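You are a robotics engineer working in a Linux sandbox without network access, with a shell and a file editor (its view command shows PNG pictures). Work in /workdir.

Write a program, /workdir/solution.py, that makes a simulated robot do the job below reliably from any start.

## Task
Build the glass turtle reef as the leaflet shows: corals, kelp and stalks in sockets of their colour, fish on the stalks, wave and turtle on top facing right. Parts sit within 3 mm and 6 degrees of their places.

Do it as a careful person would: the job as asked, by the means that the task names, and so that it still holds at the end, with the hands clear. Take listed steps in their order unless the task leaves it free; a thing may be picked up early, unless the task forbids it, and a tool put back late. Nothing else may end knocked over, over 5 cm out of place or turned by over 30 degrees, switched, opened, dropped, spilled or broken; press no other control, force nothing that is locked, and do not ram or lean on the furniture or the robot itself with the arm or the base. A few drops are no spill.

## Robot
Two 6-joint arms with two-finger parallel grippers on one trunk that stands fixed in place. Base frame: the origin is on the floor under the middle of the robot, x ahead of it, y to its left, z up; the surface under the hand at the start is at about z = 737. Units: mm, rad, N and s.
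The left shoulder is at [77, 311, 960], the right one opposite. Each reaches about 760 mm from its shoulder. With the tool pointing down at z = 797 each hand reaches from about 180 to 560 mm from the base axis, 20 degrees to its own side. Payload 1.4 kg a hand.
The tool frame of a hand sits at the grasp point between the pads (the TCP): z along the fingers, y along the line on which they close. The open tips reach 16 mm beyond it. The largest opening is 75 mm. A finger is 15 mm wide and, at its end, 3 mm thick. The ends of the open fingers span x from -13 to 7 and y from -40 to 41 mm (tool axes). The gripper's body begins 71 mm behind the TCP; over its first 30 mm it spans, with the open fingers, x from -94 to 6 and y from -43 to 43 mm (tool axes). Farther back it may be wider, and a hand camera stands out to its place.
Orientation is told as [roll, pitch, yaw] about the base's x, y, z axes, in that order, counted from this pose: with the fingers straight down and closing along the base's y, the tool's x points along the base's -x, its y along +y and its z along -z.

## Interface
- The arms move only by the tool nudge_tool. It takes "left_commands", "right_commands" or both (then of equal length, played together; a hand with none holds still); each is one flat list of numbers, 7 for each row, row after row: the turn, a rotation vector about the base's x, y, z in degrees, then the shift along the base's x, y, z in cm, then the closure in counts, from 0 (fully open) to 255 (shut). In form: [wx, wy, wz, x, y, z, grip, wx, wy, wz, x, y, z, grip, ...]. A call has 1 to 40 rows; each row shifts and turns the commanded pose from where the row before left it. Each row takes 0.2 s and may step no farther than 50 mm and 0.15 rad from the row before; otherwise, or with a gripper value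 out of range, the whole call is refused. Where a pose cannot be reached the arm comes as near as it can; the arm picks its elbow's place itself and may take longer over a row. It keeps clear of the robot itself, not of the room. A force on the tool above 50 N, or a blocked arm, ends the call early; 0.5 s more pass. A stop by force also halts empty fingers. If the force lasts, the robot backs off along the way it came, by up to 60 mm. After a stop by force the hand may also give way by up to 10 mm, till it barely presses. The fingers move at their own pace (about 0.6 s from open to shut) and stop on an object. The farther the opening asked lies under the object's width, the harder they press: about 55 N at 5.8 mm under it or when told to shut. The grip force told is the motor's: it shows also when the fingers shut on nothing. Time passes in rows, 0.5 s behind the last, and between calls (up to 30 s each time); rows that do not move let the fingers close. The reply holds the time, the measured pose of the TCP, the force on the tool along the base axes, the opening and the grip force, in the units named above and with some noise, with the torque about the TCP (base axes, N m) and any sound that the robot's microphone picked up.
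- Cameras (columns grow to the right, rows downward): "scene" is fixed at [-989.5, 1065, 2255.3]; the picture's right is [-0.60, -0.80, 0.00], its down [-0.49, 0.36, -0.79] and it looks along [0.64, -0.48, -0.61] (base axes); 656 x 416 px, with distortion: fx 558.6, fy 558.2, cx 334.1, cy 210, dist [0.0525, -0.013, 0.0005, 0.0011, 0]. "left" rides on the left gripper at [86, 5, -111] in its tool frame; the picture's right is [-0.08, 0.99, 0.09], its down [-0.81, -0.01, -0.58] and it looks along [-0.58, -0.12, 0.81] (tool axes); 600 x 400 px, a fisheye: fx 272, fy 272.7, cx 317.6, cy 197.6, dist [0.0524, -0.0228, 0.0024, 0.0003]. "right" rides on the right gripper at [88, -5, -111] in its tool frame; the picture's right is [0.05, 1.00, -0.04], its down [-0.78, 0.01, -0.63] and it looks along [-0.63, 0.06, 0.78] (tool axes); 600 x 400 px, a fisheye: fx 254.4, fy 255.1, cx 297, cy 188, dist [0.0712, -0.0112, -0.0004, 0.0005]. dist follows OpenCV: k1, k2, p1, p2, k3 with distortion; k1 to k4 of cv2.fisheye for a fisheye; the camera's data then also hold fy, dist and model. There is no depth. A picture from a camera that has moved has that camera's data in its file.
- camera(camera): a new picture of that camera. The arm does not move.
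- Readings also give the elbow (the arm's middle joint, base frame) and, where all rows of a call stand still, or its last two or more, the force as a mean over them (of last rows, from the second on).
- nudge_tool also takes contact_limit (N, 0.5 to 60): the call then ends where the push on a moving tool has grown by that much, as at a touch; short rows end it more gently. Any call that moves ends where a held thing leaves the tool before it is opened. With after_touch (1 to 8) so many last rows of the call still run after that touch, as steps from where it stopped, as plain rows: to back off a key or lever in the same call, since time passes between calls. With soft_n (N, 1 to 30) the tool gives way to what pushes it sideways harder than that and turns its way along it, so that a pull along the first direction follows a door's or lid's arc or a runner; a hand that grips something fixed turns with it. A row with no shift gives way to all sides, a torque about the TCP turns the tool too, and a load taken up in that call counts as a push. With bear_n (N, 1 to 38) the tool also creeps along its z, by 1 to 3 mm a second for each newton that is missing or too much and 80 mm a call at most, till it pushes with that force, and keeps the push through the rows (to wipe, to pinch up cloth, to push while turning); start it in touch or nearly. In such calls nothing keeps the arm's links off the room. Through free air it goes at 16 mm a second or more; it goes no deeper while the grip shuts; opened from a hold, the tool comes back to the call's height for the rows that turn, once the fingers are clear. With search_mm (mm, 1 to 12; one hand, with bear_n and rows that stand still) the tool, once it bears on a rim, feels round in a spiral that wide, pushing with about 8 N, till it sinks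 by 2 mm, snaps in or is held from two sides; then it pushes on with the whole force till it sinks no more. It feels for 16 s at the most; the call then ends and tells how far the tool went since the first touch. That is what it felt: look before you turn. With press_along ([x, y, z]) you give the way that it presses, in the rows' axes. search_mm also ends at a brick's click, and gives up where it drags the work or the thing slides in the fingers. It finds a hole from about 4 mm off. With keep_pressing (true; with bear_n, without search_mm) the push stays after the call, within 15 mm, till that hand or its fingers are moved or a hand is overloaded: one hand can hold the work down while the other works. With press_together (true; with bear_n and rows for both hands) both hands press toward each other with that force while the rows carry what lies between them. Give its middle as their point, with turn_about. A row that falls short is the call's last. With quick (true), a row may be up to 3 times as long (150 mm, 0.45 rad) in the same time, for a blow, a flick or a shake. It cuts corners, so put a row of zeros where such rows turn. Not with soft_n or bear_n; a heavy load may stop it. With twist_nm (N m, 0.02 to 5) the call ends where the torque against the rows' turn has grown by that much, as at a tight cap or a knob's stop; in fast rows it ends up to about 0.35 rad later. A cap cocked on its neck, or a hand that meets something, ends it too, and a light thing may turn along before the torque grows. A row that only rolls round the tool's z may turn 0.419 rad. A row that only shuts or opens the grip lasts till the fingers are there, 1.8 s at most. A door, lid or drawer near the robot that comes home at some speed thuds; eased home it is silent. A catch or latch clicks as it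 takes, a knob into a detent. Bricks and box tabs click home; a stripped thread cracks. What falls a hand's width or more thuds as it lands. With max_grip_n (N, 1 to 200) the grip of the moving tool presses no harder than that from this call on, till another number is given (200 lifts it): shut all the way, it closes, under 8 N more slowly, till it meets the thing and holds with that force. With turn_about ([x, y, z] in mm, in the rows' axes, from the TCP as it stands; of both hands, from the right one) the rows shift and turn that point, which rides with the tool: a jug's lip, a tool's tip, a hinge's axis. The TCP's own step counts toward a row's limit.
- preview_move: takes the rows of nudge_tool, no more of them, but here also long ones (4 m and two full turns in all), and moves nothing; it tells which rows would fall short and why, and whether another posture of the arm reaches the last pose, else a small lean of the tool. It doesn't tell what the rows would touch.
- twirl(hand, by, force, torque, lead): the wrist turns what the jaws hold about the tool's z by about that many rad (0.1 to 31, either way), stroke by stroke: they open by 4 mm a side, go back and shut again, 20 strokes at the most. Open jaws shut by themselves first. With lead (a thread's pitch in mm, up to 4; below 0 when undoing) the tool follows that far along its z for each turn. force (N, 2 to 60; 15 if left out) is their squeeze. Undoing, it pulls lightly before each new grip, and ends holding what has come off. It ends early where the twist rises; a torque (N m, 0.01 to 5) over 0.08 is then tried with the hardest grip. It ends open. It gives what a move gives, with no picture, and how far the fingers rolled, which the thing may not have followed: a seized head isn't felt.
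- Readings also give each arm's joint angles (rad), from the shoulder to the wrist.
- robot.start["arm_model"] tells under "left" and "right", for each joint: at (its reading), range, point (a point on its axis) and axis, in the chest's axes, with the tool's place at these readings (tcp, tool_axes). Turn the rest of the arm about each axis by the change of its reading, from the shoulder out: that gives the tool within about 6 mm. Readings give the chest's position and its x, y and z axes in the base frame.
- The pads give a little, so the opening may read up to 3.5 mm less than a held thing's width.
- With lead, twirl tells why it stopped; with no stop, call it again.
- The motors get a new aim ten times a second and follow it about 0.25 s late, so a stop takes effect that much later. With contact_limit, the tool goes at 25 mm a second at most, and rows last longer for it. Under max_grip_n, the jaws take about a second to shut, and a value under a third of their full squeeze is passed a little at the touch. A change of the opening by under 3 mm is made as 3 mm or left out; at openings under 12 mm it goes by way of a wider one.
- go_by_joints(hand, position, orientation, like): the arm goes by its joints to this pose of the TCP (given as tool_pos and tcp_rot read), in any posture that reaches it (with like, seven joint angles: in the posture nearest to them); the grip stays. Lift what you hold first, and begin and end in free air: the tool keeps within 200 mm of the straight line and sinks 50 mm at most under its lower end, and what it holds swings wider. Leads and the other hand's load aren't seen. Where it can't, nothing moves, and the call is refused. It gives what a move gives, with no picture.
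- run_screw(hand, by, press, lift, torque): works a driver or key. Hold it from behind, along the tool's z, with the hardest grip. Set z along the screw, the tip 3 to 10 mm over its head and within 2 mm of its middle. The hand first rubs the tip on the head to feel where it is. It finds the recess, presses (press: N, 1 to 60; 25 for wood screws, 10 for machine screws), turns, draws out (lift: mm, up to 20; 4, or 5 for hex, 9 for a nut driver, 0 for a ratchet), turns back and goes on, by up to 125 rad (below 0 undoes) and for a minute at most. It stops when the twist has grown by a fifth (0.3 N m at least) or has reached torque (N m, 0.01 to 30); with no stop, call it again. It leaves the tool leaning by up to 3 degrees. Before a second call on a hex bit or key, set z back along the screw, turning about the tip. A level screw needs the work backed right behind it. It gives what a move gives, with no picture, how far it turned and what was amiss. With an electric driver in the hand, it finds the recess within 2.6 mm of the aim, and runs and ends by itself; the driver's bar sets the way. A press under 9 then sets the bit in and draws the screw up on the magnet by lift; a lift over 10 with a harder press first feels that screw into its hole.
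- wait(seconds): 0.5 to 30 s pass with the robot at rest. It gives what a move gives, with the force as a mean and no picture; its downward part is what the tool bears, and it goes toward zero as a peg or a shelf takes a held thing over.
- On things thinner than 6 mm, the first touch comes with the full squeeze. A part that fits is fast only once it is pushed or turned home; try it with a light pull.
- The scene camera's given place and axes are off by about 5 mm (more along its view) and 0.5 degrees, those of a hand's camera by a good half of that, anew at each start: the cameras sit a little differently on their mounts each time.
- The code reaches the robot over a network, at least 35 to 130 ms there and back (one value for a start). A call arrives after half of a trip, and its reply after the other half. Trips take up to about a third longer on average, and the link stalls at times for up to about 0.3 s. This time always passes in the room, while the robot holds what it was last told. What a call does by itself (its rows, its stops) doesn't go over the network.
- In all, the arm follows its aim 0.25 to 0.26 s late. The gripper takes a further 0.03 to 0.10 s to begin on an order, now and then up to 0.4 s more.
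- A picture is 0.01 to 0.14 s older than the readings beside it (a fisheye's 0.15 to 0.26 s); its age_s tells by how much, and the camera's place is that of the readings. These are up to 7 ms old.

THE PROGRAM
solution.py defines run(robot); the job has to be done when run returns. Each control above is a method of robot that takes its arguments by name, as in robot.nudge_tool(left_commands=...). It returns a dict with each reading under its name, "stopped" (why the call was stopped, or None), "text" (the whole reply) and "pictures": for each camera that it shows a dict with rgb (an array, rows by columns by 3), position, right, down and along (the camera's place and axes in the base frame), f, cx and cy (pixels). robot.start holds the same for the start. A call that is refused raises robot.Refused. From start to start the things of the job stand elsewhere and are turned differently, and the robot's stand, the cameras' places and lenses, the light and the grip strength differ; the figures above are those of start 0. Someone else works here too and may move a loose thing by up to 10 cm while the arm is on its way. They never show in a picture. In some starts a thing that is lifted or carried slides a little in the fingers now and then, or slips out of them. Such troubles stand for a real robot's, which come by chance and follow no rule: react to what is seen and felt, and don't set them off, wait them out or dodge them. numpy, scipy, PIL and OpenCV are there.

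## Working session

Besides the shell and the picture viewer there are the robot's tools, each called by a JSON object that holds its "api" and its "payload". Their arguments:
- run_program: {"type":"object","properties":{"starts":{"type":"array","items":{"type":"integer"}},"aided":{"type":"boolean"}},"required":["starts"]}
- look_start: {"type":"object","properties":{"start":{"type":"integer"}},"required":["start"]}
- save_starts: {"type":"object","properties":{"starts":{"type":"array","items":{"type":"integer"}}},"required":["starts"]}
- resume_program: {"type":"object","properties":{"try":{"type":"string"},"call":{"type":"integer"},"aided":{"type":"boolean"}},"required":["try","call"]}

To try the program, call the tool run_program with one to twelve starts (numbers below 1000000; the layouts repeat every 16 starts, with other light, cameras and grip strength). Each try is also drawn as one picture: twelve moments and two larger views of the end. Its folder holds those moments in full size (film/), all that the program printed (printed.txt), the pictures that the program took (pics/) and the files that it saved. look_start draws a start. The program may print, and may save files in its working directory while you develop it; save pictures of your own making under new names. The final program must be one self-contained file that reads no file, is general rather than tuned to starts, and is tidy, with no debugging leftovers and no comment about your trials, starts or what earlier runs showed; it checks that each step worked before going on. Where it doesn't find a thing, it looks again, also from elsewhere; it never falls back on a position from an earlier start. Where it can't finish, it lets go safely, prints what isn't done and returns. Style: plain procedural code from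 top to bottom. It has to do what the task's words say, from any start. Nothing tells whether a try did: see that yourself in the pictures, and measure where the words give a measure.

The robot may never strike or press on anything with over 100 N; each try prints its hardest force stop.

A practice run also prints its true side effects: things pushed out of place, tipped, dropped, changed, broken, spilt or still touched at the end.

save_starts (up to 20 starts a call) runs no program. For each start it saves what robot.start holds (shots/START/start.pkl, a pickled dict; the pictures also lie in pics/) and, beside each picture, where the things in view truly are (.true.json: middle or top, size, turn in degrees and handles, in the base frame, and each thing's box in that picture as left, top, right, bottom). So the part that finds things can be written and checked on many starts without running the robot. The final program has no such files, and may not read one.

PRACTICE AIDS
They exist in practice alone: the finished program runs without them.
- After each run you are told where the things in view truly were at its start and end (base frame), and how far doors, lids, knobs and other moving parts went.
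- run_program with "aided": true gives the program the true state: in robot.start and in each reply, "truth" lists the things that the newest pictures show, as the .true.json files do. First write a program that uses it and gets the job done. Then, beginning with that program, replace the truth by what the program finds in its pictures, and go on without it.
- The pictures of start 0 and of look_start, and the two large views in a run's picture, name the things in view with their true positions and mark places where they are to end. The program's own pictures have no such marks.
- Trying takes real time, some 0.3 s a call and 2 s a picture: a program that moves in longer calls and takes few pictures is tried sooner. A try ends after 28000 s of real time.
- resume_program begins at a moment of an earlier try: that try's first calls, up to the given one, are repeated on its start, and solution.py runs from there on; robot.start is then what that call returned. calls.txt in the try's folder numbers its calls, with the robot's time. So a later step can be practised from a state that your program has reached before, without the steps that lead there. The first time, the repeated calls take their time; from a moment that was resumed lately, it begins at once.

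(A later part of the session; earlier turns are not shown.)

```bash
cd /workdir && cat src/d_see.py src/e_find.py
```

```text
# ---------------------------------------------------------------- pictures

OPPONENT = np.array([[1, -1, 0], [0.5, 0.5, -1], [0.2, 0.2, 0.2]], np.float32).T
FINGER_EDGE = np.array([(7, 19.0, -45), (7, 6.5, -15.5), (7, 1.4, 13), (7, -0.5, 13),
                        (-4, -0.5, 13), (-18, -0.2, -1), (-38, 1.1, -21)])
FINGER_HULLS = [[(7, -0.5, 14.3), (7, 3, 14.3), (-8, -0.5, 14.3), (-8, 3, 14.3), (8, -1, -16), (8, 7, -16), (-36, -1, -16)],
                [(8, 7, -15), (8, -1, -15), (-36, -1, -16), (8, 21, -45), (8, 27, -62), (-95, -1, -46),
                 (8, -1, -75), (8, 27, -75), (-95, -1, -75)]]
WRIST_HULLS = [box_corners((-80, -36, -150), (-8, 36, -80)), box_corners((-80, -36, -250), (-8, 36, -150)),
               box_corners((-10, -20, -130), (102, 20, -94))]
PLATFORM = box_corners((-300, -445, 0), (162, 445, 853))


def tone(rgb):
    return np.log(np.asarray(rgb, np.float32) + 12) @ OPPONENT


def paint(mask, lens, hulls, value=1):
    """Fills in convex bodies that are given in the camera's axes."""
    for hull in hulls:
        if (hull[:, 2] > 0.1 * np.linalg.norm(hull, axis=1)).all():
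            cv2.fillConvexPoly(mask, cv2.convexHull((project(lens, hull) * 8).round().astype(np.int32)), value, shift=3)
    return mask


def hand_hulls(gap):
    fingers = [(np.array(hull) + EY * gap / 2) * (1, side, 1) for hull in FINGER_HULLS for side in (-1, 1)]
    return fingers + [box_corners((-95, y, -90), (9, y + 24, -47)) for y in (-48, -24, 0, 24)]


def open_sight(hand, lens):
    """The pixels of a hand's camera that its own gripper and the lens's rim leave free."""
    rows, columns = np.indices(lens["rgb"].shape[:2])
    hidden = (np.hypot(columns - lens["cx"], rows - lens["cy"]) > 1.1 * lens["f"]).astype(np.uint8)
    seat = inverse(camera_seat(hand))
    hulls = hand_hulls(opening(hand)) + WRIST_HULLS[:1]
    return 1 - cv2.dilate(paint(hidden, lens, [apply(seat, hull) for hull in hulls]), np.ones((3, 3)))


def past_platform(view):
    """The pixels that look past the robot's own platform."""
    camera = inverse(board_from_base()) @ view["camera"]
    normal = np.cross(PLATFORM[-1] - camera[:3, 3], EY) @ camera[:3, :3]
    return (ARM[view["hand"]]["rays"] @ unit(normal) > 0.02) | (camera[2, 3] < PLATFORM[-1, 2])


def peak(values, index):
    """Where between its neighbours each row's value at index peaks."""
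    index = np.clip(index, 1, values.shape[1] - 2)
    a, b, c = (values[np.arange(len(index)), index + k] for k in (-1, 0, 1))
    return index + np.clip(0.5 * (a - c) / np.minimum(a - 2 * b + c, -1e-6), -1, 1)


def find_board_edges(view, camera, free, reach):
    """For the model's edge points that show: the point, the pixel where its edge is seen, and the edge's normal."""
    points, outward, back = EDGES[:, :3] * size(), EDGES[:, 3:6], inverse(camera)
    pixels = project(view, apply(back, points))
    along = unit(project(view, apply(back, points + np.cross(EZ, outward))) - pixels)
    normal = along[:, ::-1] * (1, -1)
    spread = ((project(view, apply(back, points + outward)) - pixels) * normal).sum(1)
    normal *= np.sign(spread)[:, None]
    steps = np.arange(-reach - 2, reach + 2.01, 0.5)
    grid = pixels[:, None] + normal[:, None] * steps[:, None]
    profile = sum(sample(view["image"], grid + along[:, None] * k) for k in (-1, 0, 1)) / 3
    visible = sample(free, grid) > 0.99
    wanted = tone(EDGES[:, 6:9]) - tone(EDGES[:, 9:12])
    change = tone(profile[:, :-8]) - tone(profile[:, 8:])
    match = (change * unit(wanted)[:, None]).sum(2)
    good = (match > EDGES[:, 12:13] * np.linalg.norm(change, axis=2)) & visible[:, :-8] & visible[:, 8:]
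    good &= match > 0.25 * np.linalg.norm(wanted, axis=1)[:, None]
    slope = np.linalg.norm(profile[:, 2:-6] - profile[:, 6:-2], axis=2)
    good &= slope >= ndimage.maximum_filter1d(slope, 3, axis=1, mode="constant", cval=1e9)
    score = good * slope * np.exp(-0.5 * (steps[4:-4] / reach) ** 2)
    offset = steps[4] + 0.5 * peak(slope, score.argmax(1))
    expected = visible[:, len(steps) // 2] & (abs(spread) > 0.3)
    found = expected & (score.max(1) > 8)
    return points[found], (pixels + normal * offset[:, None])[found], normal[found], expected.sum()


def edge_misses(view, camera, points, pixels, normals):
    """How many pixels each point lies off its edge, and how that changes as the point shifts."""
    local = apply(inverse(camera), points + np.r_[np.zeros((1, 3)), 0.01 * np.eye(3)][:, None])
    miss = ((project(view, local) - pixels) * normals).sum(-1)
    return miss[0], (miss[1:] - miss[0]).T / 0.01


def fit_camera(view, camera, guess, doubt, free, reaches):
    """Lays the board's edges on the picture. Gives the pose, how firmly they hold it, and how many fit of how many."""
    hold = np.linalg.inv(doubt)
    for reach in reaches:
        points, pixels, normals, expected = find_board_edges(view, camera, free, reach)
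        for _ in range(4):
            miss, slope = edge_misses(view, camera, points, pixels, normals)
            slopes = -np.c_[np.cross(points - camera[:3, 3], slope), slope]
            weight = 1 / (1 + (miss / (0.3 * reach)) ** 2) ** 2 / (0.2 * reach) ** 2
            firmness = slopes.T @ (slopes * weight[:, None])
            pull = slopes.T @ (weight * miss) + hold @ difference(camera, guess)
            camera = nudged(camera, -np.linalg.solve(firmness + hold, pull))
    return camera, firmness, (abs(miss) < 0.7).sum(), expected


def search_camera(view, guess, doubt, free):
    """Finds the board from a rough guess: ever narrower draws of poses, scored by the colours they expect."""
    flat = np.array([(x, y, 0) for x in range(-185, 100, 28) for y in range(-280, 290, 28)], float)
    on_rack = (abs(flat[:, 0]) < RACKS[0][1]) & (abs(flat[:, 1]) > RACKS[0][2])
    on_base = np.linalg.norm((flat[:, :2] - MOUND_SLOT[:2]) / BASE_RADII, axis=1) < 1
    flat[:, 2] = RACK_TOP * (on_rack | on_base)
    names = np.where(on_rack, "wood", np.where(on_base, "sand", "mat"))
    edges = EDGES[::3]
    wanted = tone(np.r_[[COLOURS[name] for name in names], edges[:, 6:9], edges[:, 9:12]]) * (1, 1, 1.5)
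    random, middle, scatter = np.random.default_rng(0), np.zeros(6), doubt
    for count, blur in ((9000, 9), (2500, 7), (1200, 5), (800, 4), (600, 3), (600, 2), (600, 1.5), (600, 1.5)):
        apart = edges[:, 3:6] * np.where(edges[:, 12:13] > 0.5, 2.5, 2 * blur)
        points = np.r_[flat, edges[:, :3] - apart, edges[:, :3] + apart] * size()
        image = tone(cv2.GaussianBlur(view["image"], (0, 0), blur)) * np.float32((1, 1, 1.5))
        steps = random.multivariate_normal(middle, scatter, count, method="cholesky")
        scores = []
        for part in np.array_split(steps, count // 300):
            axes = Rotation.from_rotvec(part[:, :3]).as_matrix() @ guess[:3, :3]
            pixels = project(view, ((points - guess[:3, 3] - part[:, None, 3:]) @ axes).astype(np.float32))
            shown = sample(free, pixels)[..., None]
            total = shown.sum(1, keepdims=True) + 1e-3
            a, b = ((c - (c * shown).sum(1, keepdims=True) / total) * shown for c in (sample(image, pixels), wanted))
            alike = (a * b).sum((1, 2)) / np.sqrt((a * a).sum((1, 2)) * (b * b).sum((1, 2)) + 1e-6)
            scores.append(alike * np.minimum(total.ravel() / (0.4 * len(points)), 1))
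        best = steps[np.argsort(-np.concatenate(scores))[:30]]
        middle = best[:10].mean(0)
        scatter = 1.3 * np.cov(best.T) + 0.03 * scatter
    return nudged(guess, middle)


def look(hand, touching=False):
    """Takes a picture and works out from the board in it where the camera, and so the tool, truly is."""
    view = dict(JOB["robot"].camera(camera=hand)["pictures"][hand], hand=hand, gap=opening(hand), size=size())
    view["image"] = view["rgb"].astype(np.float32)
    view["sight"] = open_sight(hand, view)
    q = arm_joints(hand, camera_pose(view) @ inverse(ARM[hand]["seat"]))[0] + ARM[hand]["slack"]
    foretold = true_pose(hand, q)
    guess = foretold @ camera_seat(hand)
    sighting = dict(hand=hand, q=q, camera=guess, size=size())
    slopes, loose = sighting_slopes(sighting), wobble(hand, q)
    doubt = slopes @ JOB["doubt"] @ slopes.T + loose * (9 if touching else 2)
    view.update(camera=guess, other=dict(tool=tool_now(other_hand(hand)), gap=opening(other_hand(hand))))
    view["sight"] *= past_platform(view)
    free = free_sight(view)
    unsure = np.trace(doubt[:3, :3]) > 0.02 ** 2 or np.trace(doubt[3:, 3:]) > 6 ** 2
    for searching in (True,) if unsure else (False, True):
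        wide = doubt if unsure or not searching else 16 * doubt
        first = search_camera(view, guess, wide, free) if searching else guess
        camera, firmness, fitting, expected = fit_camera(view, first, guess, wide, free,
                                                         (12, 8, 5, 3, 2) if searching else (6, 3, 2))
        view["located"] = fitting > max(0.35 * expected, 100 if unsure else 25)
        if view["located"] or expected < 60:
            break
    view["camera"] = camera if view["located"] else nudged(foretold, local_error(hand, foretold)) @ camera_seat(hand)
    view["tool"] = view["camera"] @ inverse(camera_seat(hand))
    note("look", hand, "%d/%d" % (fitting, expected), "S" * searching, difference(view["tool"], foretold) * [57, 57, 57, 1, 1, 1], "" if view["located"] else "NOT LOCATED")  # DEV
    if view["located"]:
        if not touching:
            noise = np.linalg.inv(firmness + 0.01 * np.linalg.inv(doubt))
            JOB["sightings"].append(dict(sighting, camera=camera, weight=np.linalg.inv(loose + noise)))
            refit()
        ARM[hand]["last"] = (view["tool"], difference(camera @ inverse(camera_seat(hand)), true_pose(hand, q)))
    follow_load(hand)
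    balance(view)
    keep_view(view)  # DEV
    return view


def seat_camera(hand, views):
    """Finds from the fingers' outlines where the camera sits on the hand."""
    pairs = zip(FINGER_EDGE, FINGER_EDGE[1:], (10, 10, 0, 2, 8, 6))
    edge = np.array([np.r_[a + (b - a) * t, unit(b - a)] for a, b, n in pairs for t in np.linspace(0, 1, n + 2)[1:-1]])
    seat, bloom = camera_seat(hand), 0.4
    for reach in (9, 4, 3):
        misses, slopes = [], []
        for view in views:
            for side in (-1, 1):
                points = (edge[:, :3] + EY * view["gap"] / 2) * (1, side, 1)
                pixels = project(view, apply(inverse(seat), points))
                ahead = project(view, apply(inverse(seat), points + 0.1 * side * edge[:, 3:] * (1, side, 1)))
                normals = unit(ahead - pixels)[:, ::-1] * (-1, 1)
                steps = np.arange(-reach - 1, reach + 1.01, 0.5)
                profile = sample(view["rgb"].astype(np.float32).mean(2), pixels[:, None] + normals[:, None] * steps[:, None])
                rise = profile[:, 4:] - profile[:, :-4]
                seen = pixels + normals * (steps[2] + 0.5 * peak(rise, rise.argmax(1)))[:, None]
                miss, slope = edge_misses(view, seat, points, seen, normals)
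                clear = (rise.max(1) > 22) & (profile[:, 0] < 0.6 * profile[:, -1])
                misses.append(miss[clear])
                slopes.append(-np.c_[slope, np.ones(len(slope))][clear])
        miss, slopes, step = np.concatenate(misses) - bloom, np.vstack(slopes), np.zeros(4)
        for _ in range(6):
            weight = 1 / (1 + ((miss + slopes @ step) / (0.2 * reach)) ** 2)
            step = -np.linalg.solve(slopes.T @ (slopes * weight[:, None]) + np.diag([0.2, 0.2, 0.2, 5]),
                                    slopes.T @ (weight * miss))
        seat, bloom = shifted(seat, step[:3]), bloom + step[3]
    note("seat", hand, seat[:3, 3] - ARM[hand]["seat"][:3, 3], "kin", JOB["fit"][SLOT[hand]][15:18], "bloom %.2f" % bloom, len(miss), "%.2f" % np.median(abs(miss)))  # DEV
    if (abs(miss) < 0.7).sum() > 60:
        JOB["usual"][SLOT[hand]][15:18] = seat[:3, 3] - ARM[hand]["seat"][:3, 3]
        JOB["spread"][SLOT[hand]][15:18] = 0.3, 0.15, 0.4
        refit()


# ---------------------------------------------------------------- finding the parts
# A thing is a dict: its kind, its pose on the board (None while that is not known) and whether it is built in.

LEAST_SHARE = 0.25
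GA, GB, GC, NEG, LAM = 0.7, 2.2, 5.2, 0.15, 1.5


def ramp(value, width):
    return np.clip(0.5 + value / width, 0, 1)


def balance(view):
    """Takes the light's strength and the camera's colour cast out of a picture, by the surfaces that it has shown."""
    history, free, light = ARM[view["hand"]]["colours"], free_sight(view), [1.0]
    for name, xs, ys, z in (("mat", range(-175, -85, 12), range(0, 281, 16), 0),
                            ("sand", range(-20, 31, 5), (50, 60, 70), BASE_TOP),
                            ("wood", (-45, -33, -21, 21, 33, 45), range(160, 275, 12), RACK_TOP)):
        spots = np.array([(x, y * side, z) for x in xs for y in ys for side in (-1, 1)]) * size()
        pixels = project(view, apply(inverse(view["camera"]), spots))
        pixels = pixels[sample(free, pixels) > 0.99]
        if len(pixels) > 25 and view["located"]:
            history[name].append(np.median(sample(view["image"], pixels), 0) + 0.1)
            light.append(history[name][-1].sum() / np.median(history[name], 0).sum())
    seen = {}
    for name in history:
        colours = np.array(history[name] or [COLOURS[name]])
        seen[name] = np.median(colours / colours[:, 1:2], 0) * np.median(colours[:, 1])
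    gain = np.divide(COLOURS["mat"], seen["mat"])
    gain *= np.sqrt(sum(COLOURS["sand"]) / (gain @ seen["sand"])) / np.clip(np.median(light), 0.7, 1.4)
    red, green, blue = gain * seen["wood"]
    tint = WOOD_HUE / 60 - (green - blue) / max(red - blue, 20)
    view["image"] = np.maximum(view["image"] @ np.float32(gain[:, None] * [[1, tint, 0], [0, 1, 0], [0, -tint, 1]]), 0)


def hue_gap(a, b):
    return (a - b + 180) % 360 - 180


def blueness(image):
    return np.log(image + 12) @ np.float32((-1, 0.3, 0.7))


def likeness(image, colour):
    """How well, from 0 to 1, pixels have a part's colour."""
    hue, saturation, value = np.moveaxis(cv2.cvtColor(image, cv2.COLOR_RGB2HSV), -1, 0)
    if colour == "white":
        return ramp(0.33 - saturation, 0.06) * ramp(value - 55, 20)
    if colour == "glass":
        return ramp(blueness(image) - 0.065, 0.07) * ramp(42 - abs(hue - 212), 12)
    middle, usual, half, least = JOB["hues"][colour]
    unlike_wood = abs(hue_gap(hue, WOOD_HUE)) + 60 * np.maximum(saturation - 0.65, 0)
    margin = np.minimum(half, unlike_wood) - abs(hue_gap(hue, middle))
    return ramp(margin, 4) * ramp(saturation - least * usual, 0.15) * ramp(saturation * value - 18, 12)


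def shade_at(views, spot):
    """The hue and the saturation that the pictures show at a spot."""
    shades = [np.float32([COLOURS["wood"]])]
    for view in views:
        pixels = project(view, apply(inverse(view["camera"]), spot * size() + 2.5 * BALL))
        shades.append(sample(view["image"], pixels)[sample(view["sight"], pixels) > 0])
< truncated lines 267-338 >
...:, 9:]).sum(1)) > 0.2
    return np.c_[points, along[:, ::-1] * (1, -1), np.ones(len(points))][facing]


def edge_odds(view, rows, colour, place, free, reach):
    """Along the normal of each rim point, in half pixels: the odds that the rim lies there, or nan where it is hidden."""
    pixels, normals = project(view, apply(inverse(view["camera"]) @ place, rows[:, :3])), rows[:, 3:5]
    grid = pixels[:, None] + normals[:, None] * np.arange(-reach - 2, reach + 2.01, 0.5)[:, None]
    if not len(rows):
        return np.zeros((0, 4 * reach + 1))
    profile = sum(sample(view["image"], grid + normals[:, None, ::-1] * (k, -k)) for k in (-1, 0, 1)) / 3
    slope = np.linalg.norm(profile[:, 2:-6] - profile[:, 6:-2], axis=2)
    if colour == "glass":
        tint = ndimage.uniform_filter1d(np.tanh((blueness(profile) - 0.05) / 0.1), 5, axis=1)
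        sharp = slope / (slope + 0.15 * ndimage.uniform_filter1d(profile.mean(2) + 12, 13, axis=1)[:, 4:-4])
        odds = np.exp(5.5 * sharp + GA * tint[:, :-8] - GB * tint[:, 7:-1] - GC)
    else:
        inside = likeness(profile, colour)
        deeper = ndimage.maximum_filter1d(inside, 5, axis=1)
        odds = slope / 4 * ((inside[:, :-8] + inside[:, 8:] if colour == "white" else deeper[:, :-8] - inside[:, 8:]) > 0.3)
    visible = sample(free, grid) > 0.99
    summit = ndimage.maximum_filter1d(slope >= ndimage.maximum_filter1d(slope, 3, axis=1, mode="constant", cval=1e9), 3, axis=1)
    return np.where(visible[:, :-8] & visible[:, 8:], odds * summit, np.nan)


def rim_odds(view, thing, place, free, reach):
    """The points on a thing's rim in a picture, and the odds along their normals."""
    parts = [(outline(view, thing, place), colour_of(thing))]
    if thing["kind"] == "wave":
        parts.append((creases(view, place), "white"))
    rows = np.vstack([rows for rows, _ in parts])
    odds = np.vstack([edge_odds(view, rows, colour, place, free, reach) for rows, colour in parts])
    points = apply(place, rows[:, :3])
    bare = points[:, 2] > height_at(fixed_heights(), points) - 2
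    return rows[bare], odds[bare]


def find_rim(view, thing, place, free, reach):
    """The rim points that show, each with the pixel where its edge is seen, and the weight of all in sight."""
    rows, odds = rim_odds(view, thing, place, free, reach)
    expected = np.isfinite(odds[:, 2 * reach])
    odds = np.nan_to_num(odds)
    score = odds * np.exp(-np.linspace(-1, 1, odds.shape[1]) ** 2)
    offset = 0.5 * peak(odds, score.argmax(1)) - reach
    seen = project(view, apply(inverse(view["camera"]) @ place, rows[:, :3])) + rows[:, 3:5] * offset[:, None]
    return np.c_[rows, seen][expected & (score.max(1) > 1)], rows[expected, 5].sum()


def slide_rim(thing, place, views, frees, guess, doubt, reach):
    """Of many poses round this one, that in which the most of the rim lies on edges."""
    gains, slopes = [], []
    for view, free in zip(views, frees):
        rows, odds = rim_odds(view, thing, place, free, reach)
        points, chance = apply(place, rows[:, :3]), np.nan_to_num(odds)
        chance = ndimage.maximum_filter1d(chance / (chance.max(1, keepdims=True) + 1), 3, axis=1)
        gain = ndimage.gaussian_filter1d(np.where(np.isnan(odds), 0, chance - NEG), 1 + reach / 12, axis=1)
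        gains.append(np.pad(gain, ((0, 0), (1, 1))) * rows[:, 5:])
        slope = edge_misses(view, view["camera"], points, 0, rows[:, 3:5])[1]
        slopes.append(np.c_[np.cross(points - place[:3, 3], slope), slope])
    gains, slopes, hold = np.vstack(gains), np.vstack(slopes), np.linalg.inv(doubt)
    random, middle, scatter = np.random.default_rng(0), np.zeros(6), doubt * (reach / 10) ** 2
    for count in (4000, 1000, 500, 500):
        steps = np.r_[random.multivariate_normal(middle, scatter, count, method="cholesky"), np.zeros((1, 6))]
        cells = np.clip(2 * (steps @ slopes.T + reach) + 1.5, 0, 4 * reach + 2).astype(int)
        off = steps + difference(place, guess)
        costs = LAM * np.sqrt((off @ hold * off).sum(1)) - gains[np.arange(len(gains)), cells].sum(1)
        best = steps[np.argsort(costs)[:30]]
        middle, scatter = best[0], np.cov(best.T) + 0.05 * scatter
    return nudged(place, middle)


def doubt_about(place, pivot, spreads):
    """The covariance of a pose that may have turned about a pivot and shifted, by so much in the pivot's axes."""
    slopes = block_diag(pivot[:3, :3], pivot[:3, :3]) * spreads
    slopes[3:, :3] = np.cross(slopes[:3, :3].T, place[:3, 3] - pivot[:3, 3]).T
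    return slopes @ slopes.T


def fit_thing(thing, guess, views, doubt):
    """Lays a thing's outline on the pictures. Gives the pose, its covariance and the share of the rim that fits."""
    place, swell = guess, 0.0
    hold = np.linalg.inv(block_diag(doubt, 0.3 ** 2))
    frees = [free_sight(view, thing, guess) for view in views]
    for reach in (22, 10):
        place = slide_rim(thing, place, views, frees, guess, doubt, reach)
    for reach in (4, 3, 2):
        rims = [find_rim(view, thing, place, free, reach) for view, free in zip(views, frees)]
        for _ in range(4):
            firmness, pull, fitting = hold.copy(), hold @ np.r_[difference(place, guess), swell], 0
            for view, (rows, _) in zip(views, rims):
                points = apply(place, rows[:, :3])
                miss, slope = edge_misses(view, view["camera"], points, rows[:, 6:], rows[:, 3:5])
                slopes, miss = np.c_[np.cross(points - place[:3, 3], slope), slope, np.ones(len(miss))], miss + swell
                weight = rows[:, 5] / (1 + (miss / (0.6 * reach)) ** 2) ** 2 / (0.5 * reach) ** 2
                firmness += slopes.T @ (slopes * weight[:, None])
                pull += slopes.T @ (weight * miss)
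                fitting += rows[abs(miss) < 1.3, 5].sum()
            step = -np.linalg.solve(firmness, pull)
            place, swell = nudged(place, step), swell + step[6]
    return place, np.linalg.inv(firmness)[:6, :6], fitting / (sum(expected for _, expected in rims) + 3)


def evidence(view, colour, free, blur):
    """A map that is 1 where a colour shows, -1 where it does not, and 0 where that is hidden, dark or blurred."""
    image = cv2.GaussianBlur(view["image"], (0, 0), 0.7)
    seen = likeness(image, colour)
    unseen = (1 - cv2.dilate(seen, np.ones((3, 3)))) * ramp(image.max(2) - 45, 20)
    return cv2.GaussianBlur((seen - unseen) * free, (0, 0), blur)


def support(views, maps, points):
    """What the pictures together say for these points having the colour; a no counts more, a far picture less."""
    total = 0
    for view, seen in zip(views, maps):
        local = apply(inverse(view["camera"]).astype(np.float32), points)
        value = sample(seen, project(view, local)) / np.maximum((local ** 2).sum(-1) / 330 ** 2, 1)
        total = total + np.where(value < 0, 1.5 * value, value)
    return total


def presence(thing, views, poses):
    """For each pose, how well the pictures show the thing's colour in its place: 1 at best, 0 if they can't tell."""
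    points = apply(poses, CORES[thing["kind"]] * size())
    frees = [free_sight(view, thing, poses[0]) for view in views]
    maps = [evidence(view, colour_of(thing), free, 1.0) for view, free in zip(views, frees)]
    bare = points[..., 2] > height_at(fixed_heights(), points) + 1
    return (support(views, maps, points) * bare).mean(1) / ((support(views, frees, points) * bare).mean(1) + 0.1)


def at_rest(thing, place):
    """A peg's pose with its foot down if it has two like ends, turned so that its y is level, and home in a hole."""
    if thing["kind"] not in PEGS:
        return place
    foot, up = place[:3, 3], place[:3, 2]
    if thing["kind"] == "stalk" and up[2] < 0:
        foot, up = foot + up * STALK_LENGTH * size(), -up
    for hole in np.r_[RACK_ENTRIES, SOCKET_ENTRIES]:
        home = (hole - EZ * DEPTHS[thing["kind"]]) * size()
        if up[2] > 0.9 and np.linalg.norm(foot + 22 * (up - EZ) - home) < 4.5:
            return pose(None, home)
    level = unit(np.cross(EZ, up + 1e-6 * EX))
    return pose(np.c_[np.cross(level, up), level, up] if up[2] < 0.95 else turn(level * np.arccos(min(up[2], 1))), foot)


def in_hole(thing):
    foot = thing["pose"][:3, 3]
    return thing["pose"][2, 2] > 0.95 and foot[2] < height_at(fixed_heights(), foot) - 6


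def confirm(thing, views):
    """Checks that a thing is still where it is believed to be, and corrects its pose.

    Gives the share of it that fits, or 0 if it is not there; it is then lost, unless a hand holds it.
    """
    before, held = thing["pose"], in_hole(thing)
    loose = [0.03, 0.03, 0.1, 0.3, 0.3, 1] if held else [0.03, 0.03, 0.1, 1.5, 1.5, 1]
    for last in (False, True):
        if thing["kind"] in PEGS and held and thing["kind"] != "stalk":
            place, share = before, 0.5 + presence(thing, views, before[None])[0] / 2
        else:
            place, _, share = fit_thing(thing, before, views, np.diag(loose) ** 2)
        note("CONFIRM", thing["kind"], len(views), "share %.2f" % share, difference(place, before) * [57, 57, 57, 1, 1, 1])  # DEV
        if share > LEAST_SHARE:
            thing["pose"] = place
            if thing["hand"]:
                thing["seat"] = inverse(tool_now(thing["hand"])) @ place
            return share
        if not last:
            views = views + look_at(other_hand(views[0]["hand"]), middle_of(thing), 150, views, thing, 0.6)
    if not thing["hand"]:
        lose(thing)
    return 0


def lose(thing):
    if thing["pose"] is not None:
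        thing.update(spot=middle_of(thing), pose=None, hand=None, goal=None)


def lay_on(core, blob, axes):
    """From each of many turns, the nearest pose in which a part's core and a cloud of points cover each other."""
    poses = pose(axes, blob.mean(0) - axes @ core.mean(0))
    for _ in range(10):
        local = apply(inverse(poses).astype(np.float32), blob)
        squares = (local ** 2).sum(2)[..., None] - 2 * local @ core.T + (core ** 2).sum(1)
        a = np.concatenate([core[squares.argmin(2)], np.tile(core, (len(poses), 1, 1))], 1)
        b = np.concatenate([np.tile(blob, (len(poses), 1, 1)), blob[squares.argmin(1)]], 1)
        u, _, v = np.linalg.svd((b - b.mean(1, keepdims=True)).swapaxes(1, 2) @ a)
        u[..., 2] *= np.linalg.det(u @ v)[:, None]
        poses = pose(u @ v, b.mean(1) - (u @ v @ a.mean(1)[..., None])[..., 0])
    return poses


def search_thing(thing, views):
    """Looks for a thing anywhere on the table, lying any way. Gives its pose, or None, and the share that fits."""
    thing["pose"], random = None, JOB["random"]
    core, colour = (CORES[thing["kind"]] * size()).astype(np.float32), colour_of(thing)
    centre = pose(None, core.mean(0))
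    core = core - core.mean(0)
    radius = np.linalg.norm(core, axis=1).max()
    rings = [(drum((12.5, BASE_TOP)) + np.r_[place, 0]) * size() for place in SOCKETS]
    frees = [paint(free_sight(view), view, [apply(inverse(view["camera"]), ring) for ring in rings], 0) for view in views]
    maps = [evidence(view, colour, free, 0.6 + core.std() / 15) for view, free in zip(views, frees)]
    ground, pitch = fixed_heights(), 3.0 + radius // 45
    spots = np.moveaxis(np.mgrid[-320:125:pitch, -380:380:pitch, 3:1.7 * radius + 12:1.5 * pitch], 0, -1)
    floor = height_at(ground, spots)
    spots[..., 2] += floor
    votes = np.maximum(support(views, maps, spots) - 1, 0) * (floor < 50)
    for _ in range(3):
        mass = ndimage.gaussian_filter(votes, 0.5 * core.std() / pitch, mode="constant")
        close = np.linalg.norm(spots - spots.reshape(-1, 3)[mass.argmax()], axis=-1) < 1.7 * radius
        if (votes[close] > 0).sum() < 5:
            break
        blob = random.choice(spots[close], 80, p=np.float64(votes[close]) / np.float64(votes[close]).sum())
        votes[close] = 0
        faces = Rotation.create_group("O").as_matrix()
        resting = pose(np.vstack([turn(EZ * yaw) @ faces for yaw in np.arange(6) * np.pi / 12]), blob.mean(0))
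        corners = apply(resting, np.vstack(hulls_of(thing, inverse(centre))))
        resting[:, 2, 3] -= (corners[..., 2] - height_at(ground, corners)).min(1)
        poses = np.r_[resting, lay_on(core, blob, Rotation.random(150, random).as_matrix())]
        for keep, stride in ((len(poses), 0.1), (80, 0.06), (40, 0.03)):
            poses, scores = poses[:keep], np.full(keep, -np.inf)
            for k in range(int(170 / np.sqrt(keep))):
                steps = random.normal(size=(keep, 6)) * np.r_[0.4, 0.4, 1, np.array([2, 2, 0.7]) * core.std()]
                tried = nudged(poses, (k > 0) * stride * steps)
                points = apply(tried.astype(np.float32), core)
                score = np.where(points[..., 2] > height_at(ground, points), support(views, maps, points), -2).mean(1)
                poses[score > scores], scores = tried[score > scores], np.maximum(score, scores)
            poses, scores = poses[np.argsort(-scores)], -np.sort(-scores)
        fits = []
        while len(poses) and len(fits) < 5 and scores[0] > -1:
            place = poses[0] @ inverse(centre)
            fits.append(fit_thing(thing, place, views, doubt_about(place, poses[0], [0.12] * 3 + [2.5] * 3)))
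            unlike = (poses[:, :3, :3] * poses[0, :3, :3]).sum((1, 2)) < 2.8
            note("   guess %.1f %.2f" % (scores[0], fits[-1][2]), fits[-1][0][:3, 2])  # DEV
            poses, scores = poses[unlike], scores[unlike]
        place, _, share = max(fits, key=lambda fit: fit[2], default=(None, None, 0))
        note("search", thing["kind"], blob.mean(0), "share %.2f" % share, *([] if place is None else [place[:3, 3], "up", place[:3, 2], "x", place[:3, 0]]))  # DEV
        if share > LEAST_SHARE:
            return at_rest(thing, place), share
    return None, 0


def find_pegs(views):
    """Tells which peg stands in which hole of the racks."""
    pegs = [thing for thing in JOB["things"] if thing["kind"] in PEGS and thing["pose"] is None]
    if not pegs:
        return
    frees, scores = [free_sight(view) for view in views], {}
    for peg in pegs:
        if peg["kind"] not in scores:
            points = apply(rack_poses(peg["kind"]), CORES[peg["kind"]] * size())
            points = points[:, points[0, :, 2] > RACK_TOP * size() + 1]
            maps = [evidence(view, colour_of(peg), free, 0.5) for view, free in zip(views, frees)]
            scores[peg["kind"]] = support(views, maps, points).mean(1) / (support(views, frees, points).mean(1) + 0.3)
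    empty = [all(np.linalg.norm(thing["pose"][:2, 3] - hole * size()) > 8 for thing in known_things()) for hole in RACK_HOLES]
    gains = np.array([np.maximum(scores[peg["kind"]] + 0.3, 0) * empty for peg in pegs])
    for k, hole in zip(*linear_sum_assignment(gains, maximize=True)):
        note("peg", pegs[k]["kind"], hole, "%.2f" % scores[pegs[k]["kind"]][hole])  # DEV
        if gains[k, hole] > 0:
            pegs[k]["pose"] = rack_poses(pegs[k]["kind"])[hole]
```

```bash
cd /workdir && sed -n 58,140p src/e_find.py; cat src/f_move.py src/g_plan.py
```

```text
def shade_at(views, spot):
    """The hue and the saturation that the pictures show at a spot."""
    shades = [np.float32([COLOURS["wood"]])]
    for view in views:
        pixels = project(view, apply(inverse(view["camera"]), spot * size() + 2.5 * BALL))
        shades.append(sample(view["image"], pixels)[sample(view["sight"], pixels) > 0])
    hue, saturation, _ = cv2.cvtColor(np.vstack(shades)[None], cv2.COLOR_RGB2HSV)[0].T
    return np.median(hue_gap(hue, 0)), np.median(saturation)


def learn_colours(views):
    """The warm colours lie close to the wood's and differ from kit to kit: takes them from the parts themselves."""
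    for colour, spots in (("pink", RACK_ENTRIES + 5 * EZ), ("orange", RACK_ENTRIES + 4 * EZ),
                          ("yellow", RACK_ENTRIES + 15 * EZ), ("red", FISH_STANDS + 15 * EZ)):
        seen = np.array([shade_at(views, spot) for spot in spots])
        gain = (np.minimum(np.linalg.norm((seen - (WOOD_HUE, 0.52)) / (3, 0.1), axis=1), 3)
                - np.linalg.norm((seen - HUES[colour][:2]) / (HUES[colour][2] / 2, 0.15), axis=1))
        if gain.max() > 0:
            JOB["hues"][colour] = (*seen[(gain > 0) & (gain >= np.sort(gain)[-2])].mean(0), *HUES[colour][2:])
    note("hues", {colour: (round(h), round(s, 2)) for colour, (h, s, _, _) in JOB["hues"].items()})  # DEV


def hulls_of(thing, place=None):
    return [apply(thing["pose"] if place is None else place, piece["hull"] * size()) for piece in SHAPES[thing["kind"]]]


def known_things(but=None):
    return [thing for thing in JOB["things"] if thing["pose"] is not None and thing is not but]


def free_sight(view, thing=None, place=None):
    """The pixels in which neither a hand nor another part hides a thing at this place, or the board."""
    back, other = inverse(view["camera"]), view["other"]
    hulls = [apply(back @ other["tool"], hull) for hull in hand_hulls(other["gap"]) + WRIST_HULLS]
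    behind = np.linalg.norm(middle_of(thing, back @ place)) if thing else np.inf
    for near in known_things(thing):
        if np.linalg.norm(apply(back, middle_of(near))) < behind or thing and colour_of(near) == colour_of(thing):
            hulls += hulls_of(near, back @ near["pose"])
    if thing:
        hulls += [apply(back, (drum((11, BASE_TOP)) + np.r_[socket, 0]) * size())
                  for socket, colour in zip(SOCKETS, RINGS) if colour == colour_of(thing)]
    hidden = cv2.dilate(paint(np.zeros_like(view["sight"]), view, hulls), np.ones((3, 3)))
    return (view["sight"] * (1 - hidden)).astype(np.float32)


def colour_of(thing):
    return SHAPES[thing["kind"]][0]["colour"]


def middle_of(thing, place=None):
    return apply(thing["pose"] if place is None else place, CORES[thing["kind"]].mean(0) * size())


def outline(view, thing, place):
    """Points of a thing that lie on its rim in this picture, with the rim's normals and the points' weights."""
    local, rows = inverse(view["camera"]) @ place, []
    for piece in SHAPES[thing["kind"]]:
        pixels = project(view, apply(local, piece["hull"] * size())).astype(np.float32)
        ring = cv2.convexHull(pixels, returnPoints=False)[:, 0]
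        ring = np.r_[ring, ring[0]]
        sides = np.diff(pixels[ring], axis=0)
        way = np.r_[0, np.linalg.norm(sides, axis=1).cumsum()]
        spots = np.arange(0.7, way[-1], 2.0)
        points = np.column_stack([np.interp(spots, way, c) for c in piece["hull"][ring].T * size()])
        normals = unit(sides)[np.searchsorted(way, spots) - 1, ::-1] * (1, -1)
        rows.append(np.c_[points, normals, np.full(len(spots), piece["weight"])])
    rows = np.vstack(rows)
    body = paint(np.zeros(view["sight"].shape, np.float32), view, hulls_of(thing, local))
    rim = sample(body, project(view, apply(local, rows[:, :3])) + 2 * rows[:, 3:5]) < 0.3
    return rows[rim & (rows[:, 5] > 0)]


def creases(view, place):
    """The same for the edges of the wave's saddle that face the camera."""
    local, points = inverse(view["camera"]) @ place, CREASES[:, :3] * size()
    toward = unit(inverse(local)[:3, 3] - points)
    along = unit(project(view, apply(local, points + 0.1 * CREASES[:, 3:6])) - project(view, apply(local, points)))
    facing = np.maximum((toward * CREASES[:, 6:9]).sum(1), (toward * CREASES[:, 9:]).sum(1)) > 0.2
    return np.c_[points, along[:, ::-1] * (1, -1), np.ones(len(points))][facing]


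def edge_odds(view, rows, colour, place, free, reach):
    """Along the normal of each rim point, in half pixels: the odds that the rim lies there, or nan where it is hidden."""


# ---------------------------------------------------------------- moving


def counts(gap):
    return float(np.clip(round(255 - gap * 3.375), 0, 255))


def follow_load(hand):
    """Keeps the pose of what a hand holds up to date, and notices when it has slipped out."""
    thing = ARM[hand]["held"]
    if thing and opening(hand) < min(3.5, 0.5 * thing["width"]):
        note("DROPPED", thing["kind"], thing["pose"][:3, 3])  # DEV
        ARM[hand]["held"] = None
        lose(thing)
    elif thing:
        thing["pose"] = tool_now(hand) @ thing["seat"]


def play(hand, path, rest=1, **options):
    """Runs through poses of the motors, one a row; True if the hand was not stopped on the way."""
    arm = ARM[hand]
    path = list(path) or [arm["command"]]
    path += [path[-1]] * rest
    for first in range(0, len(path), 40):
        rows, q = [], arm_joints(hand, read_pose(hand))[0]
        for aim in path[first:first + 40]:
            step = difference(aim, arm["command"])
            rows += [*np.degrees(step[:3]).round(4), *(step[3:] / 10).round(4), arm["grip"]]
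            arm["command"] = aim
        JOB["reading"] = JOB["robot"].nudge_tool(**{hand + "_commands": [float(v) for v in rows]}, **options)
        arm["slack"] = np.clip(arm["slack"] + q - arm_joints(hand, read_pose(hand))[0], -PLAY, PLAY)
        lag = difference(arm["command"], read_pose(hand))
        note(" move", hand, len(rows) // 7, "at", tool_now(hand)[:3, 3], "lag", lag[3:], "%.1f" % np.degrees(np.linalg.norm(lag[:3])), "F", JOB["reading"][hand + "_wrist_force"], "gap", opening(hand), JOB["reading"][hand + "_grasp_force"], JOB["reading"]["stopped"] or "", extra_text(JOB["reading"]))  # DEV
        follow_load(hand)
        if JOB["reading"]["stopped"] or "out of reach" in JOB["reading"]["text"] or np.linalg.norm(lag[3:]) > 25:
            arm["command"] = read_pose(hand)
            return False
    return True


def motor_pose(hand, tool):
    """The pose to command so that the tool truly gets to this pose on the board."""
    q = motor_joints(hand, nudged(tool, -local_error(hand, tool)))[0]
    link = arm_joints(hand, read_pose(hand))[0] + ARM[hand]["slack"]
    return arm_chain(hand, q - np.clip(ARM[hand]["slack"] + 3 * (link - q), -PLAY, PLAY))[-1]


def line(a, b, stride, twist=0.1):
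    """Poses from a (left out) to b, at most stride mm and twist rad apart."""
    way = difference(b, a)
    count = int(max(1, np.ceil(np.linalg.norm(way[3:]) / stride), np.ceil(np.linalg.norm(way[:3]) / twist)))
    return [nudged(a, way * k / count) for k in range(1, count + 1)]


def glide(hand, tool, stride=10.0, rest=1, **options):
    """A straight move to a pose on the board."""
    return play(hand, line(ARM[hand]["command"], motor_pose(hand, tool), stride), rest, **options)


def settle(hand, tool, spot, within):
    """Leads the command on past the joints' friction, till the spot that rides with the tool is where it should be."""
    rider = apply(inverse(tool), spot)
    for k in range(5):
        miss = spot - apply(tool_now(hand), rider)
        step = board_from_base(hand)[:3, :3].T @ np.clip(0.8 * miss, -2.5, 2.5)
        if np.linalg.norm(miss * (1, 1, 0.7)) < within or k == 4 or not play(hand, [shifted(ARM[hand]["command"], step)]):
            return np.linalg.norm(miss)


def grip(hand, gap, **options):
    ARM[hand]["grip"] = counts(gap)
    return play(hand, [], 2, **options)


# ---------------------------------------------------------------- keeping clear
# Everything that is in the way goes into a map of heights over the board, one cell a millimetre.

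MAP_CORNER = np.array([-460, -640])
MAP_CELLS = (800, 1280)
MARGINS = (1, 2, 4, 7, 12)
ARM_GAP = 25


def stamp(heights, hull):
    """Raises the map to the top of a convex body."""
    low = np.clip(np.floor(hull[:, :2].min(0)).astype(int) - MAP_CORNER, 0, MAP_CELLS)
    high = np.clip(np.ceil(hull[:, :2].max(0)).astype(int) - MAP_CORNER + 1, 0, MAP_CELLS)
    faces = ConvexHull(np.r_[hull, hull - 100 * EZ], qhull_options="QJ").equations
    faces = faces[faces[:, 2] > -1e-3].astype(np.float32)
    cells = np.moveaxis(np.mgrid[low[0]:high[0], low[1]:high[1]], 0, -1).astype(np.float32) + np.float32(MAP_CORNER)
    top = ((0.3 - cells @ faces[:, :2].T - faces[:, 3]) / np.maximum(faces[:, 2], 1e-5)).min(-1)
    window = heights[low[0]:high[0], low[1]:high[1]]
    np.maximum(window, top, out=window)


@lru_cache(4)
def heights_for(board):
    heights = np.empty(MAP_CELLS, np.float32)
    ahead = np.arange(MAP_CELLS[0])[:, None] + MAP_CORNER[0] - LEAFLET_FOOT * board[4]
    heights[:] = TABLE_TOP + np.clip(ahead * np.tan(np.radians(60)), 0, LEAFLET_HEIGHT)
    for hull in FIXTURES:
        stamp(heights, hull * board[4])
    for hull in [PLATFORM] + [drum((60, 50)) + foot for foot in ARM_FOOT.values()]:
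        stamp(heights, apply(board_from_base(None, np.array(board)), hull))
    return heights


def fixed_heights():
    """The table, the leaflet, the board and the robot's own platform."""
    grain = np.array([3, 20, 3, 0.01, 0.004])
    return heights_for(tuple(np.round(JOB["fit"][:5] / grain) * grain))


def height_at(heights, points):
    cells = (points[..., :2] - (MAP_CORNER - 0.5).astype(np.float32)).astype(np.int32)
    return heights[cells[..., 0].clip(0, MAP_CELLS[0] - 1), cells[..., 1].clip(0, MAP_CELLS[1] - 1)]


def obstacles(but=None):
    """Height maps of all that stands about, widened by each of the margins."""
    heights = fixed_heights().copy()
    for thing in known_things(but):
        if not thing["hand"]:
            for hull in hulls_of(thing):
                stamp(heights, hull)
    for thing in JOB["things"]:
        if thing["pose"] is None:
            heights = np.maximum(heights, 125 if thing["kind"] == "wave" else 65)
    return [cv2.dilate(heights, (np.hypot(*np.mgrid[-m:m + 1, -m:m + 1]) < m + 0.5).astype(np.uint8)) for m in MARGINS]


def skin(hull, pitch):
    """Points all over a convex body, about a pitch apart."""
    shares = np.mgrid[0:41, 0:41].reshape(2, -1).T / 40
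    shares = np.c_[shares, 1 - shares.sum(1)][shares.sum(1) <= 1]
    points = np.vstack([shares @ hull[face] for face in ConvexHull(hull).simplices])
    points = points[np.argsort(-np.linalg.norm(points - hull.mean(0), axis=1))]
    return np.r_[hull, points[np.unique((points // pitch).astype(int) @ (1, 1000, 1000000), return_index=True)[1]]]


FINGER_SKIN = np.r_[skin(np.array(FINGER_HULLS[0], float), 3.5), skin(np.array(FINGER_HULLS[1], float), 8)]
BODY_SKIN = np.vstack([skin(hull, 10) for hull in (box_corners((-97, -50, -90), (11, 50, -46)), WRIST_HULLS[2])]
                      + [skin(hull, 20) for hull in WRIST_HULLS[:2]])
CAMERA_SWEEP = skin(box_corners((70, -20, -175), (102, 20, -130)), 12)
LINK_SKINS = {1: skin(block(40, 45, 100, 300), 40), 2: skin(box_corners((-95, -40, 0), (-25, 40, 280)), 35),
              3: skin(box_corners((-110, -36, 0), (30, 36, 110)), 25)}


def hand_skin(gap, load=None):
    """Points all over the hand, and over the load that it holds, in the tool's axes."""
    finger = FINGER_SKIN + EY * gap / 2
    return np.vstack([finger, finger * (1, -1, 1), BODY_SKIN] + ([] if load is None else [load]))


def load_skin(hand):
    thing = ARM[hand]["held"]
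    return thing and np.vstack([skin(hull, 6) for hull in hulls_of(thing, thing["seat"])])


def arm_skin(hand, q, points):
    """Points on the board that cover an arm at these joint readings, with these points of its tool."""
    links = [(board_from_base(hand) @ link).astype(np.float32) for link in arm_chain(hand, q + joint_errors(hand, q))]
    return np.concatenate([apply(links[k], cloud) for k, cloud in {6: points, **LINK_SKINS}.items()], -2)


def clearance(maps, points, above):
    """For each cloud of points, how many of the margins it keeps while it stays this far above everything."""
    level = np.zeros(len(points), int)
    for k, heights in enumerate(maps):
        still = level == k
        level[still] += (points[still, :, 2] - above > height_at(heights, points[still])).all(1)
    return level


def joints_now(hand):
    return arm_joints(hand, ARM[hand]["command"])[0]


def arm_tree(hand):
    return cKDTree(arm_skin(hand, joints_now(hand), hand_skin(opening(hand), load_skin(hand))[::3]))


def apart(tree, points):
    """How far each cloud of points stays from the other arm."""
    return np.minimum(tree.query(points[:, ::7], distance_upper_bound=60)[0].min(1), 60)


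def joint_path(hand, stops):
    """Joint readings from stop to stop, close enough together for a row each."""
    path = []
    for a, b in zip(stops, stops[1:]):
        tools = arm_chain(hand, np.linspace(a, b, 9))[-1]
        steps = inverse(tools[:-1]) @ tools[1:]
        rows = max(np.linalg.norm(steps[:, :3, 3], axis=1).max() / 24,
                   np.linalg.norm(turn_vector(steps[:, :3, :3]), axis=1).max() / 0.11)
        path += list(np.linspace(a, b, int(8 * rows) + 2)[1:])


def route(hand, goal, maps):
    """A way by the joints that keeps above the things and off the other arm, or None."""
    start, tree, random = joints_now(hand), arm_tree(other_hand(hand)), JOB["random"]
    points, best, least = hand_skin(opening(hand), load_skin(hand)), None, np.inf
    ends = clearance(maps, arm_skin(hand, np.array([start, goal]), points), 3)
    for k in range(90):
        vias = np.array([start, goal]) - np.array([0, 0.12, 0.04, 0, 0, 0]) * min(k, 3)
        if k > 3:
            vias += random.normal(size=(2, 6)) * (0.25, 0.25, 0.25, 0.4, 0.3, 0.3)
        stops = np.r_[[start], np.clip(vias, JOINT_LOW + 0.02, JOINT_HIGH - 0.02), [goal]] if k else [start, goal]
        path = joint_path(hand, stops)
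        cloud = arm_skin(hand, np.r_[path, (path + np.r_[[start], path[:-1]]) / 2], points)
        level = clearance(maps, cloud, 12)
        tight = level < 3
        cost = 0.1 * len(path) + ((len(maps) - level) ** 2).sum() / 10
        if (cost < least and (clearance(maps, cloud[tight], 2) >= min(3, *ends)).all()
                and apart(tree, cloud[1:len(path)]).min(initial=60) > ARM_GAP):
            best, least = path, cost
        if best is not None and (k >= 3 and least < 0.1 * len(best) + 6 or k >= 30 or least <= 0.1 * len(best)):
            break
    note("route", hand, k, "%.1f" % least, None if best is None else len(best), ends)  # DEV
    return best


def travel(hand, goal, rest=3, may_park=True):
    """Takes an arm to these joint readings; the other arm makes way if it has to. True if it got there."""
    maps = obstacles()
    there = arm_skin(hand, np.linspace(joints_now(hand), goal, 6)[1:], hand_skin(60, load_skin(hand)))
    if may_park and apart(arm_tree(other_hand(hand)), there).min() < 45:
        park(other_hand(hand))
    path = route(hand, goal, maps)
    return path is not None and play(hand, arm_chain(hand, path)[-1], rest)


def park(hand):
    return travel(hand, np.array([0.7 if hand == "left" else -0.7, -0.2, 1.7, 1.1, 0, 0]), 0, False)


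def viewpoints(hand, spot, distance, earlier, thing, slope):
    """Joint readings from which the hand's camera sees a spot well, from another side than the earlier views."""
    random, count, seat = JOB["random"], 40000, camera_seat(hand)
    toward = apply(inverse(board_from_base(hand)), spot) - ARM_FOOT[hand]
    q = random.uniform((-0.9, 0, 1.5, -0.1, -1.4, -1.95), (0.9, 0, 1.5, 2.2, 1.4, 1.95), (count, 6))
    q[:, 0] += np.arctan2(toward[1], toward[0])
    tools, sight = true_pose(hand, q), open_sight(hand, ARM[hand]["lens"])
    aims = random.choice(ARM[hand]["rays"][cv2.erode(sight, np.ones((101, 101)), borderValue=0) > 0], count)
    sights = (tools[:, :3, :3] @ seat[:3, :3] @ aims[..., None])[..., 0]
    ranges = distance * (1 + 1.8 * random.random(count) ** 2)
    tools[:, :3, 3] = spot - sights * ranges[:, None] - tools[:, :3, :3] @ seat[:3, 3]
    q, room = motor_joints(hand, tools)
    maps, tree, points = obstacles(), arm_tree(other_hand(hand)), hand_skin(opening(hand))
    rough = apply(tools.astype(np.float32), points[::50])
    some = np.flatnonzero((room > 0.04) & (clearance(maps[-1:], rough, 15) > 0))
    some = some[apart(tree, rough[some]) > ARM_GAP + 8]
    pixels = project(ARM[hand]["lens"], apply(inverse(tools[some] @ seat), EDGES[::16, :3] * size()))
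    cost = (3 * np.log(ranges[some]) + 1.5 * (np.arcsin(-sights[some, 2]) - slope) ** 2 + 0.7 * aims[some, 0] ** 2
            - 5 * np.minimum(sample(sight.astype(np.float32), pixels).mean(1), 0.3)
            + 0.06 * abs(q[some] - joints_now(hand)).sum(1))
    for view in earlier:
        cost += 2 * (sights[some] @ unit(spot - view["camera"][:3, 3])) ** 4
    screens = obstacles(thing)[1] if thing else fixed_heights()
    for few in np.array_split(some[np.argsort(cost)], len(some) // 60 + 1):
        lines = spot - sights[few, None] * np.arange(12, distance, 4)[:, None]
        few = few[(clearance([screens], lines, 1) > 0) & (tree.query(lines[:, 3:], distance_upper_bound=9)[0].min(1) > 9)]
        cloud = arm_skin(hand, q[few].reshape(-1, 6), points)
        yield from q[few[(clearance(maps[-1:], cloud, 15) > 0) & (apart(tree, cloud) > ARM_GAP + 8)][:1]]


def look_at(hand, spot, distance, earlier=(), thing=None, slope=0.9):
    """A list with a picture of a spot by this hand, or an empty one if it can't get a view of it."""
    if ARM[hand]["held"]:
        return []
    for goal in islice(viewpoints(hand, np.asarray(spot, float), distance, earlier, thing, slope), 8):
        if travel(hand, goal, may_park=False):
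            return [look(hand)]
    return []


def nearer_hand(spot):
    return HANDS[int(apply(inverse(board_from_base()), spot)[1] < 0)]


def rack_poses(kind):
    return pose(None, (RACK_ENTRIES - EZ * DEPTHS[kind]) * size())
```

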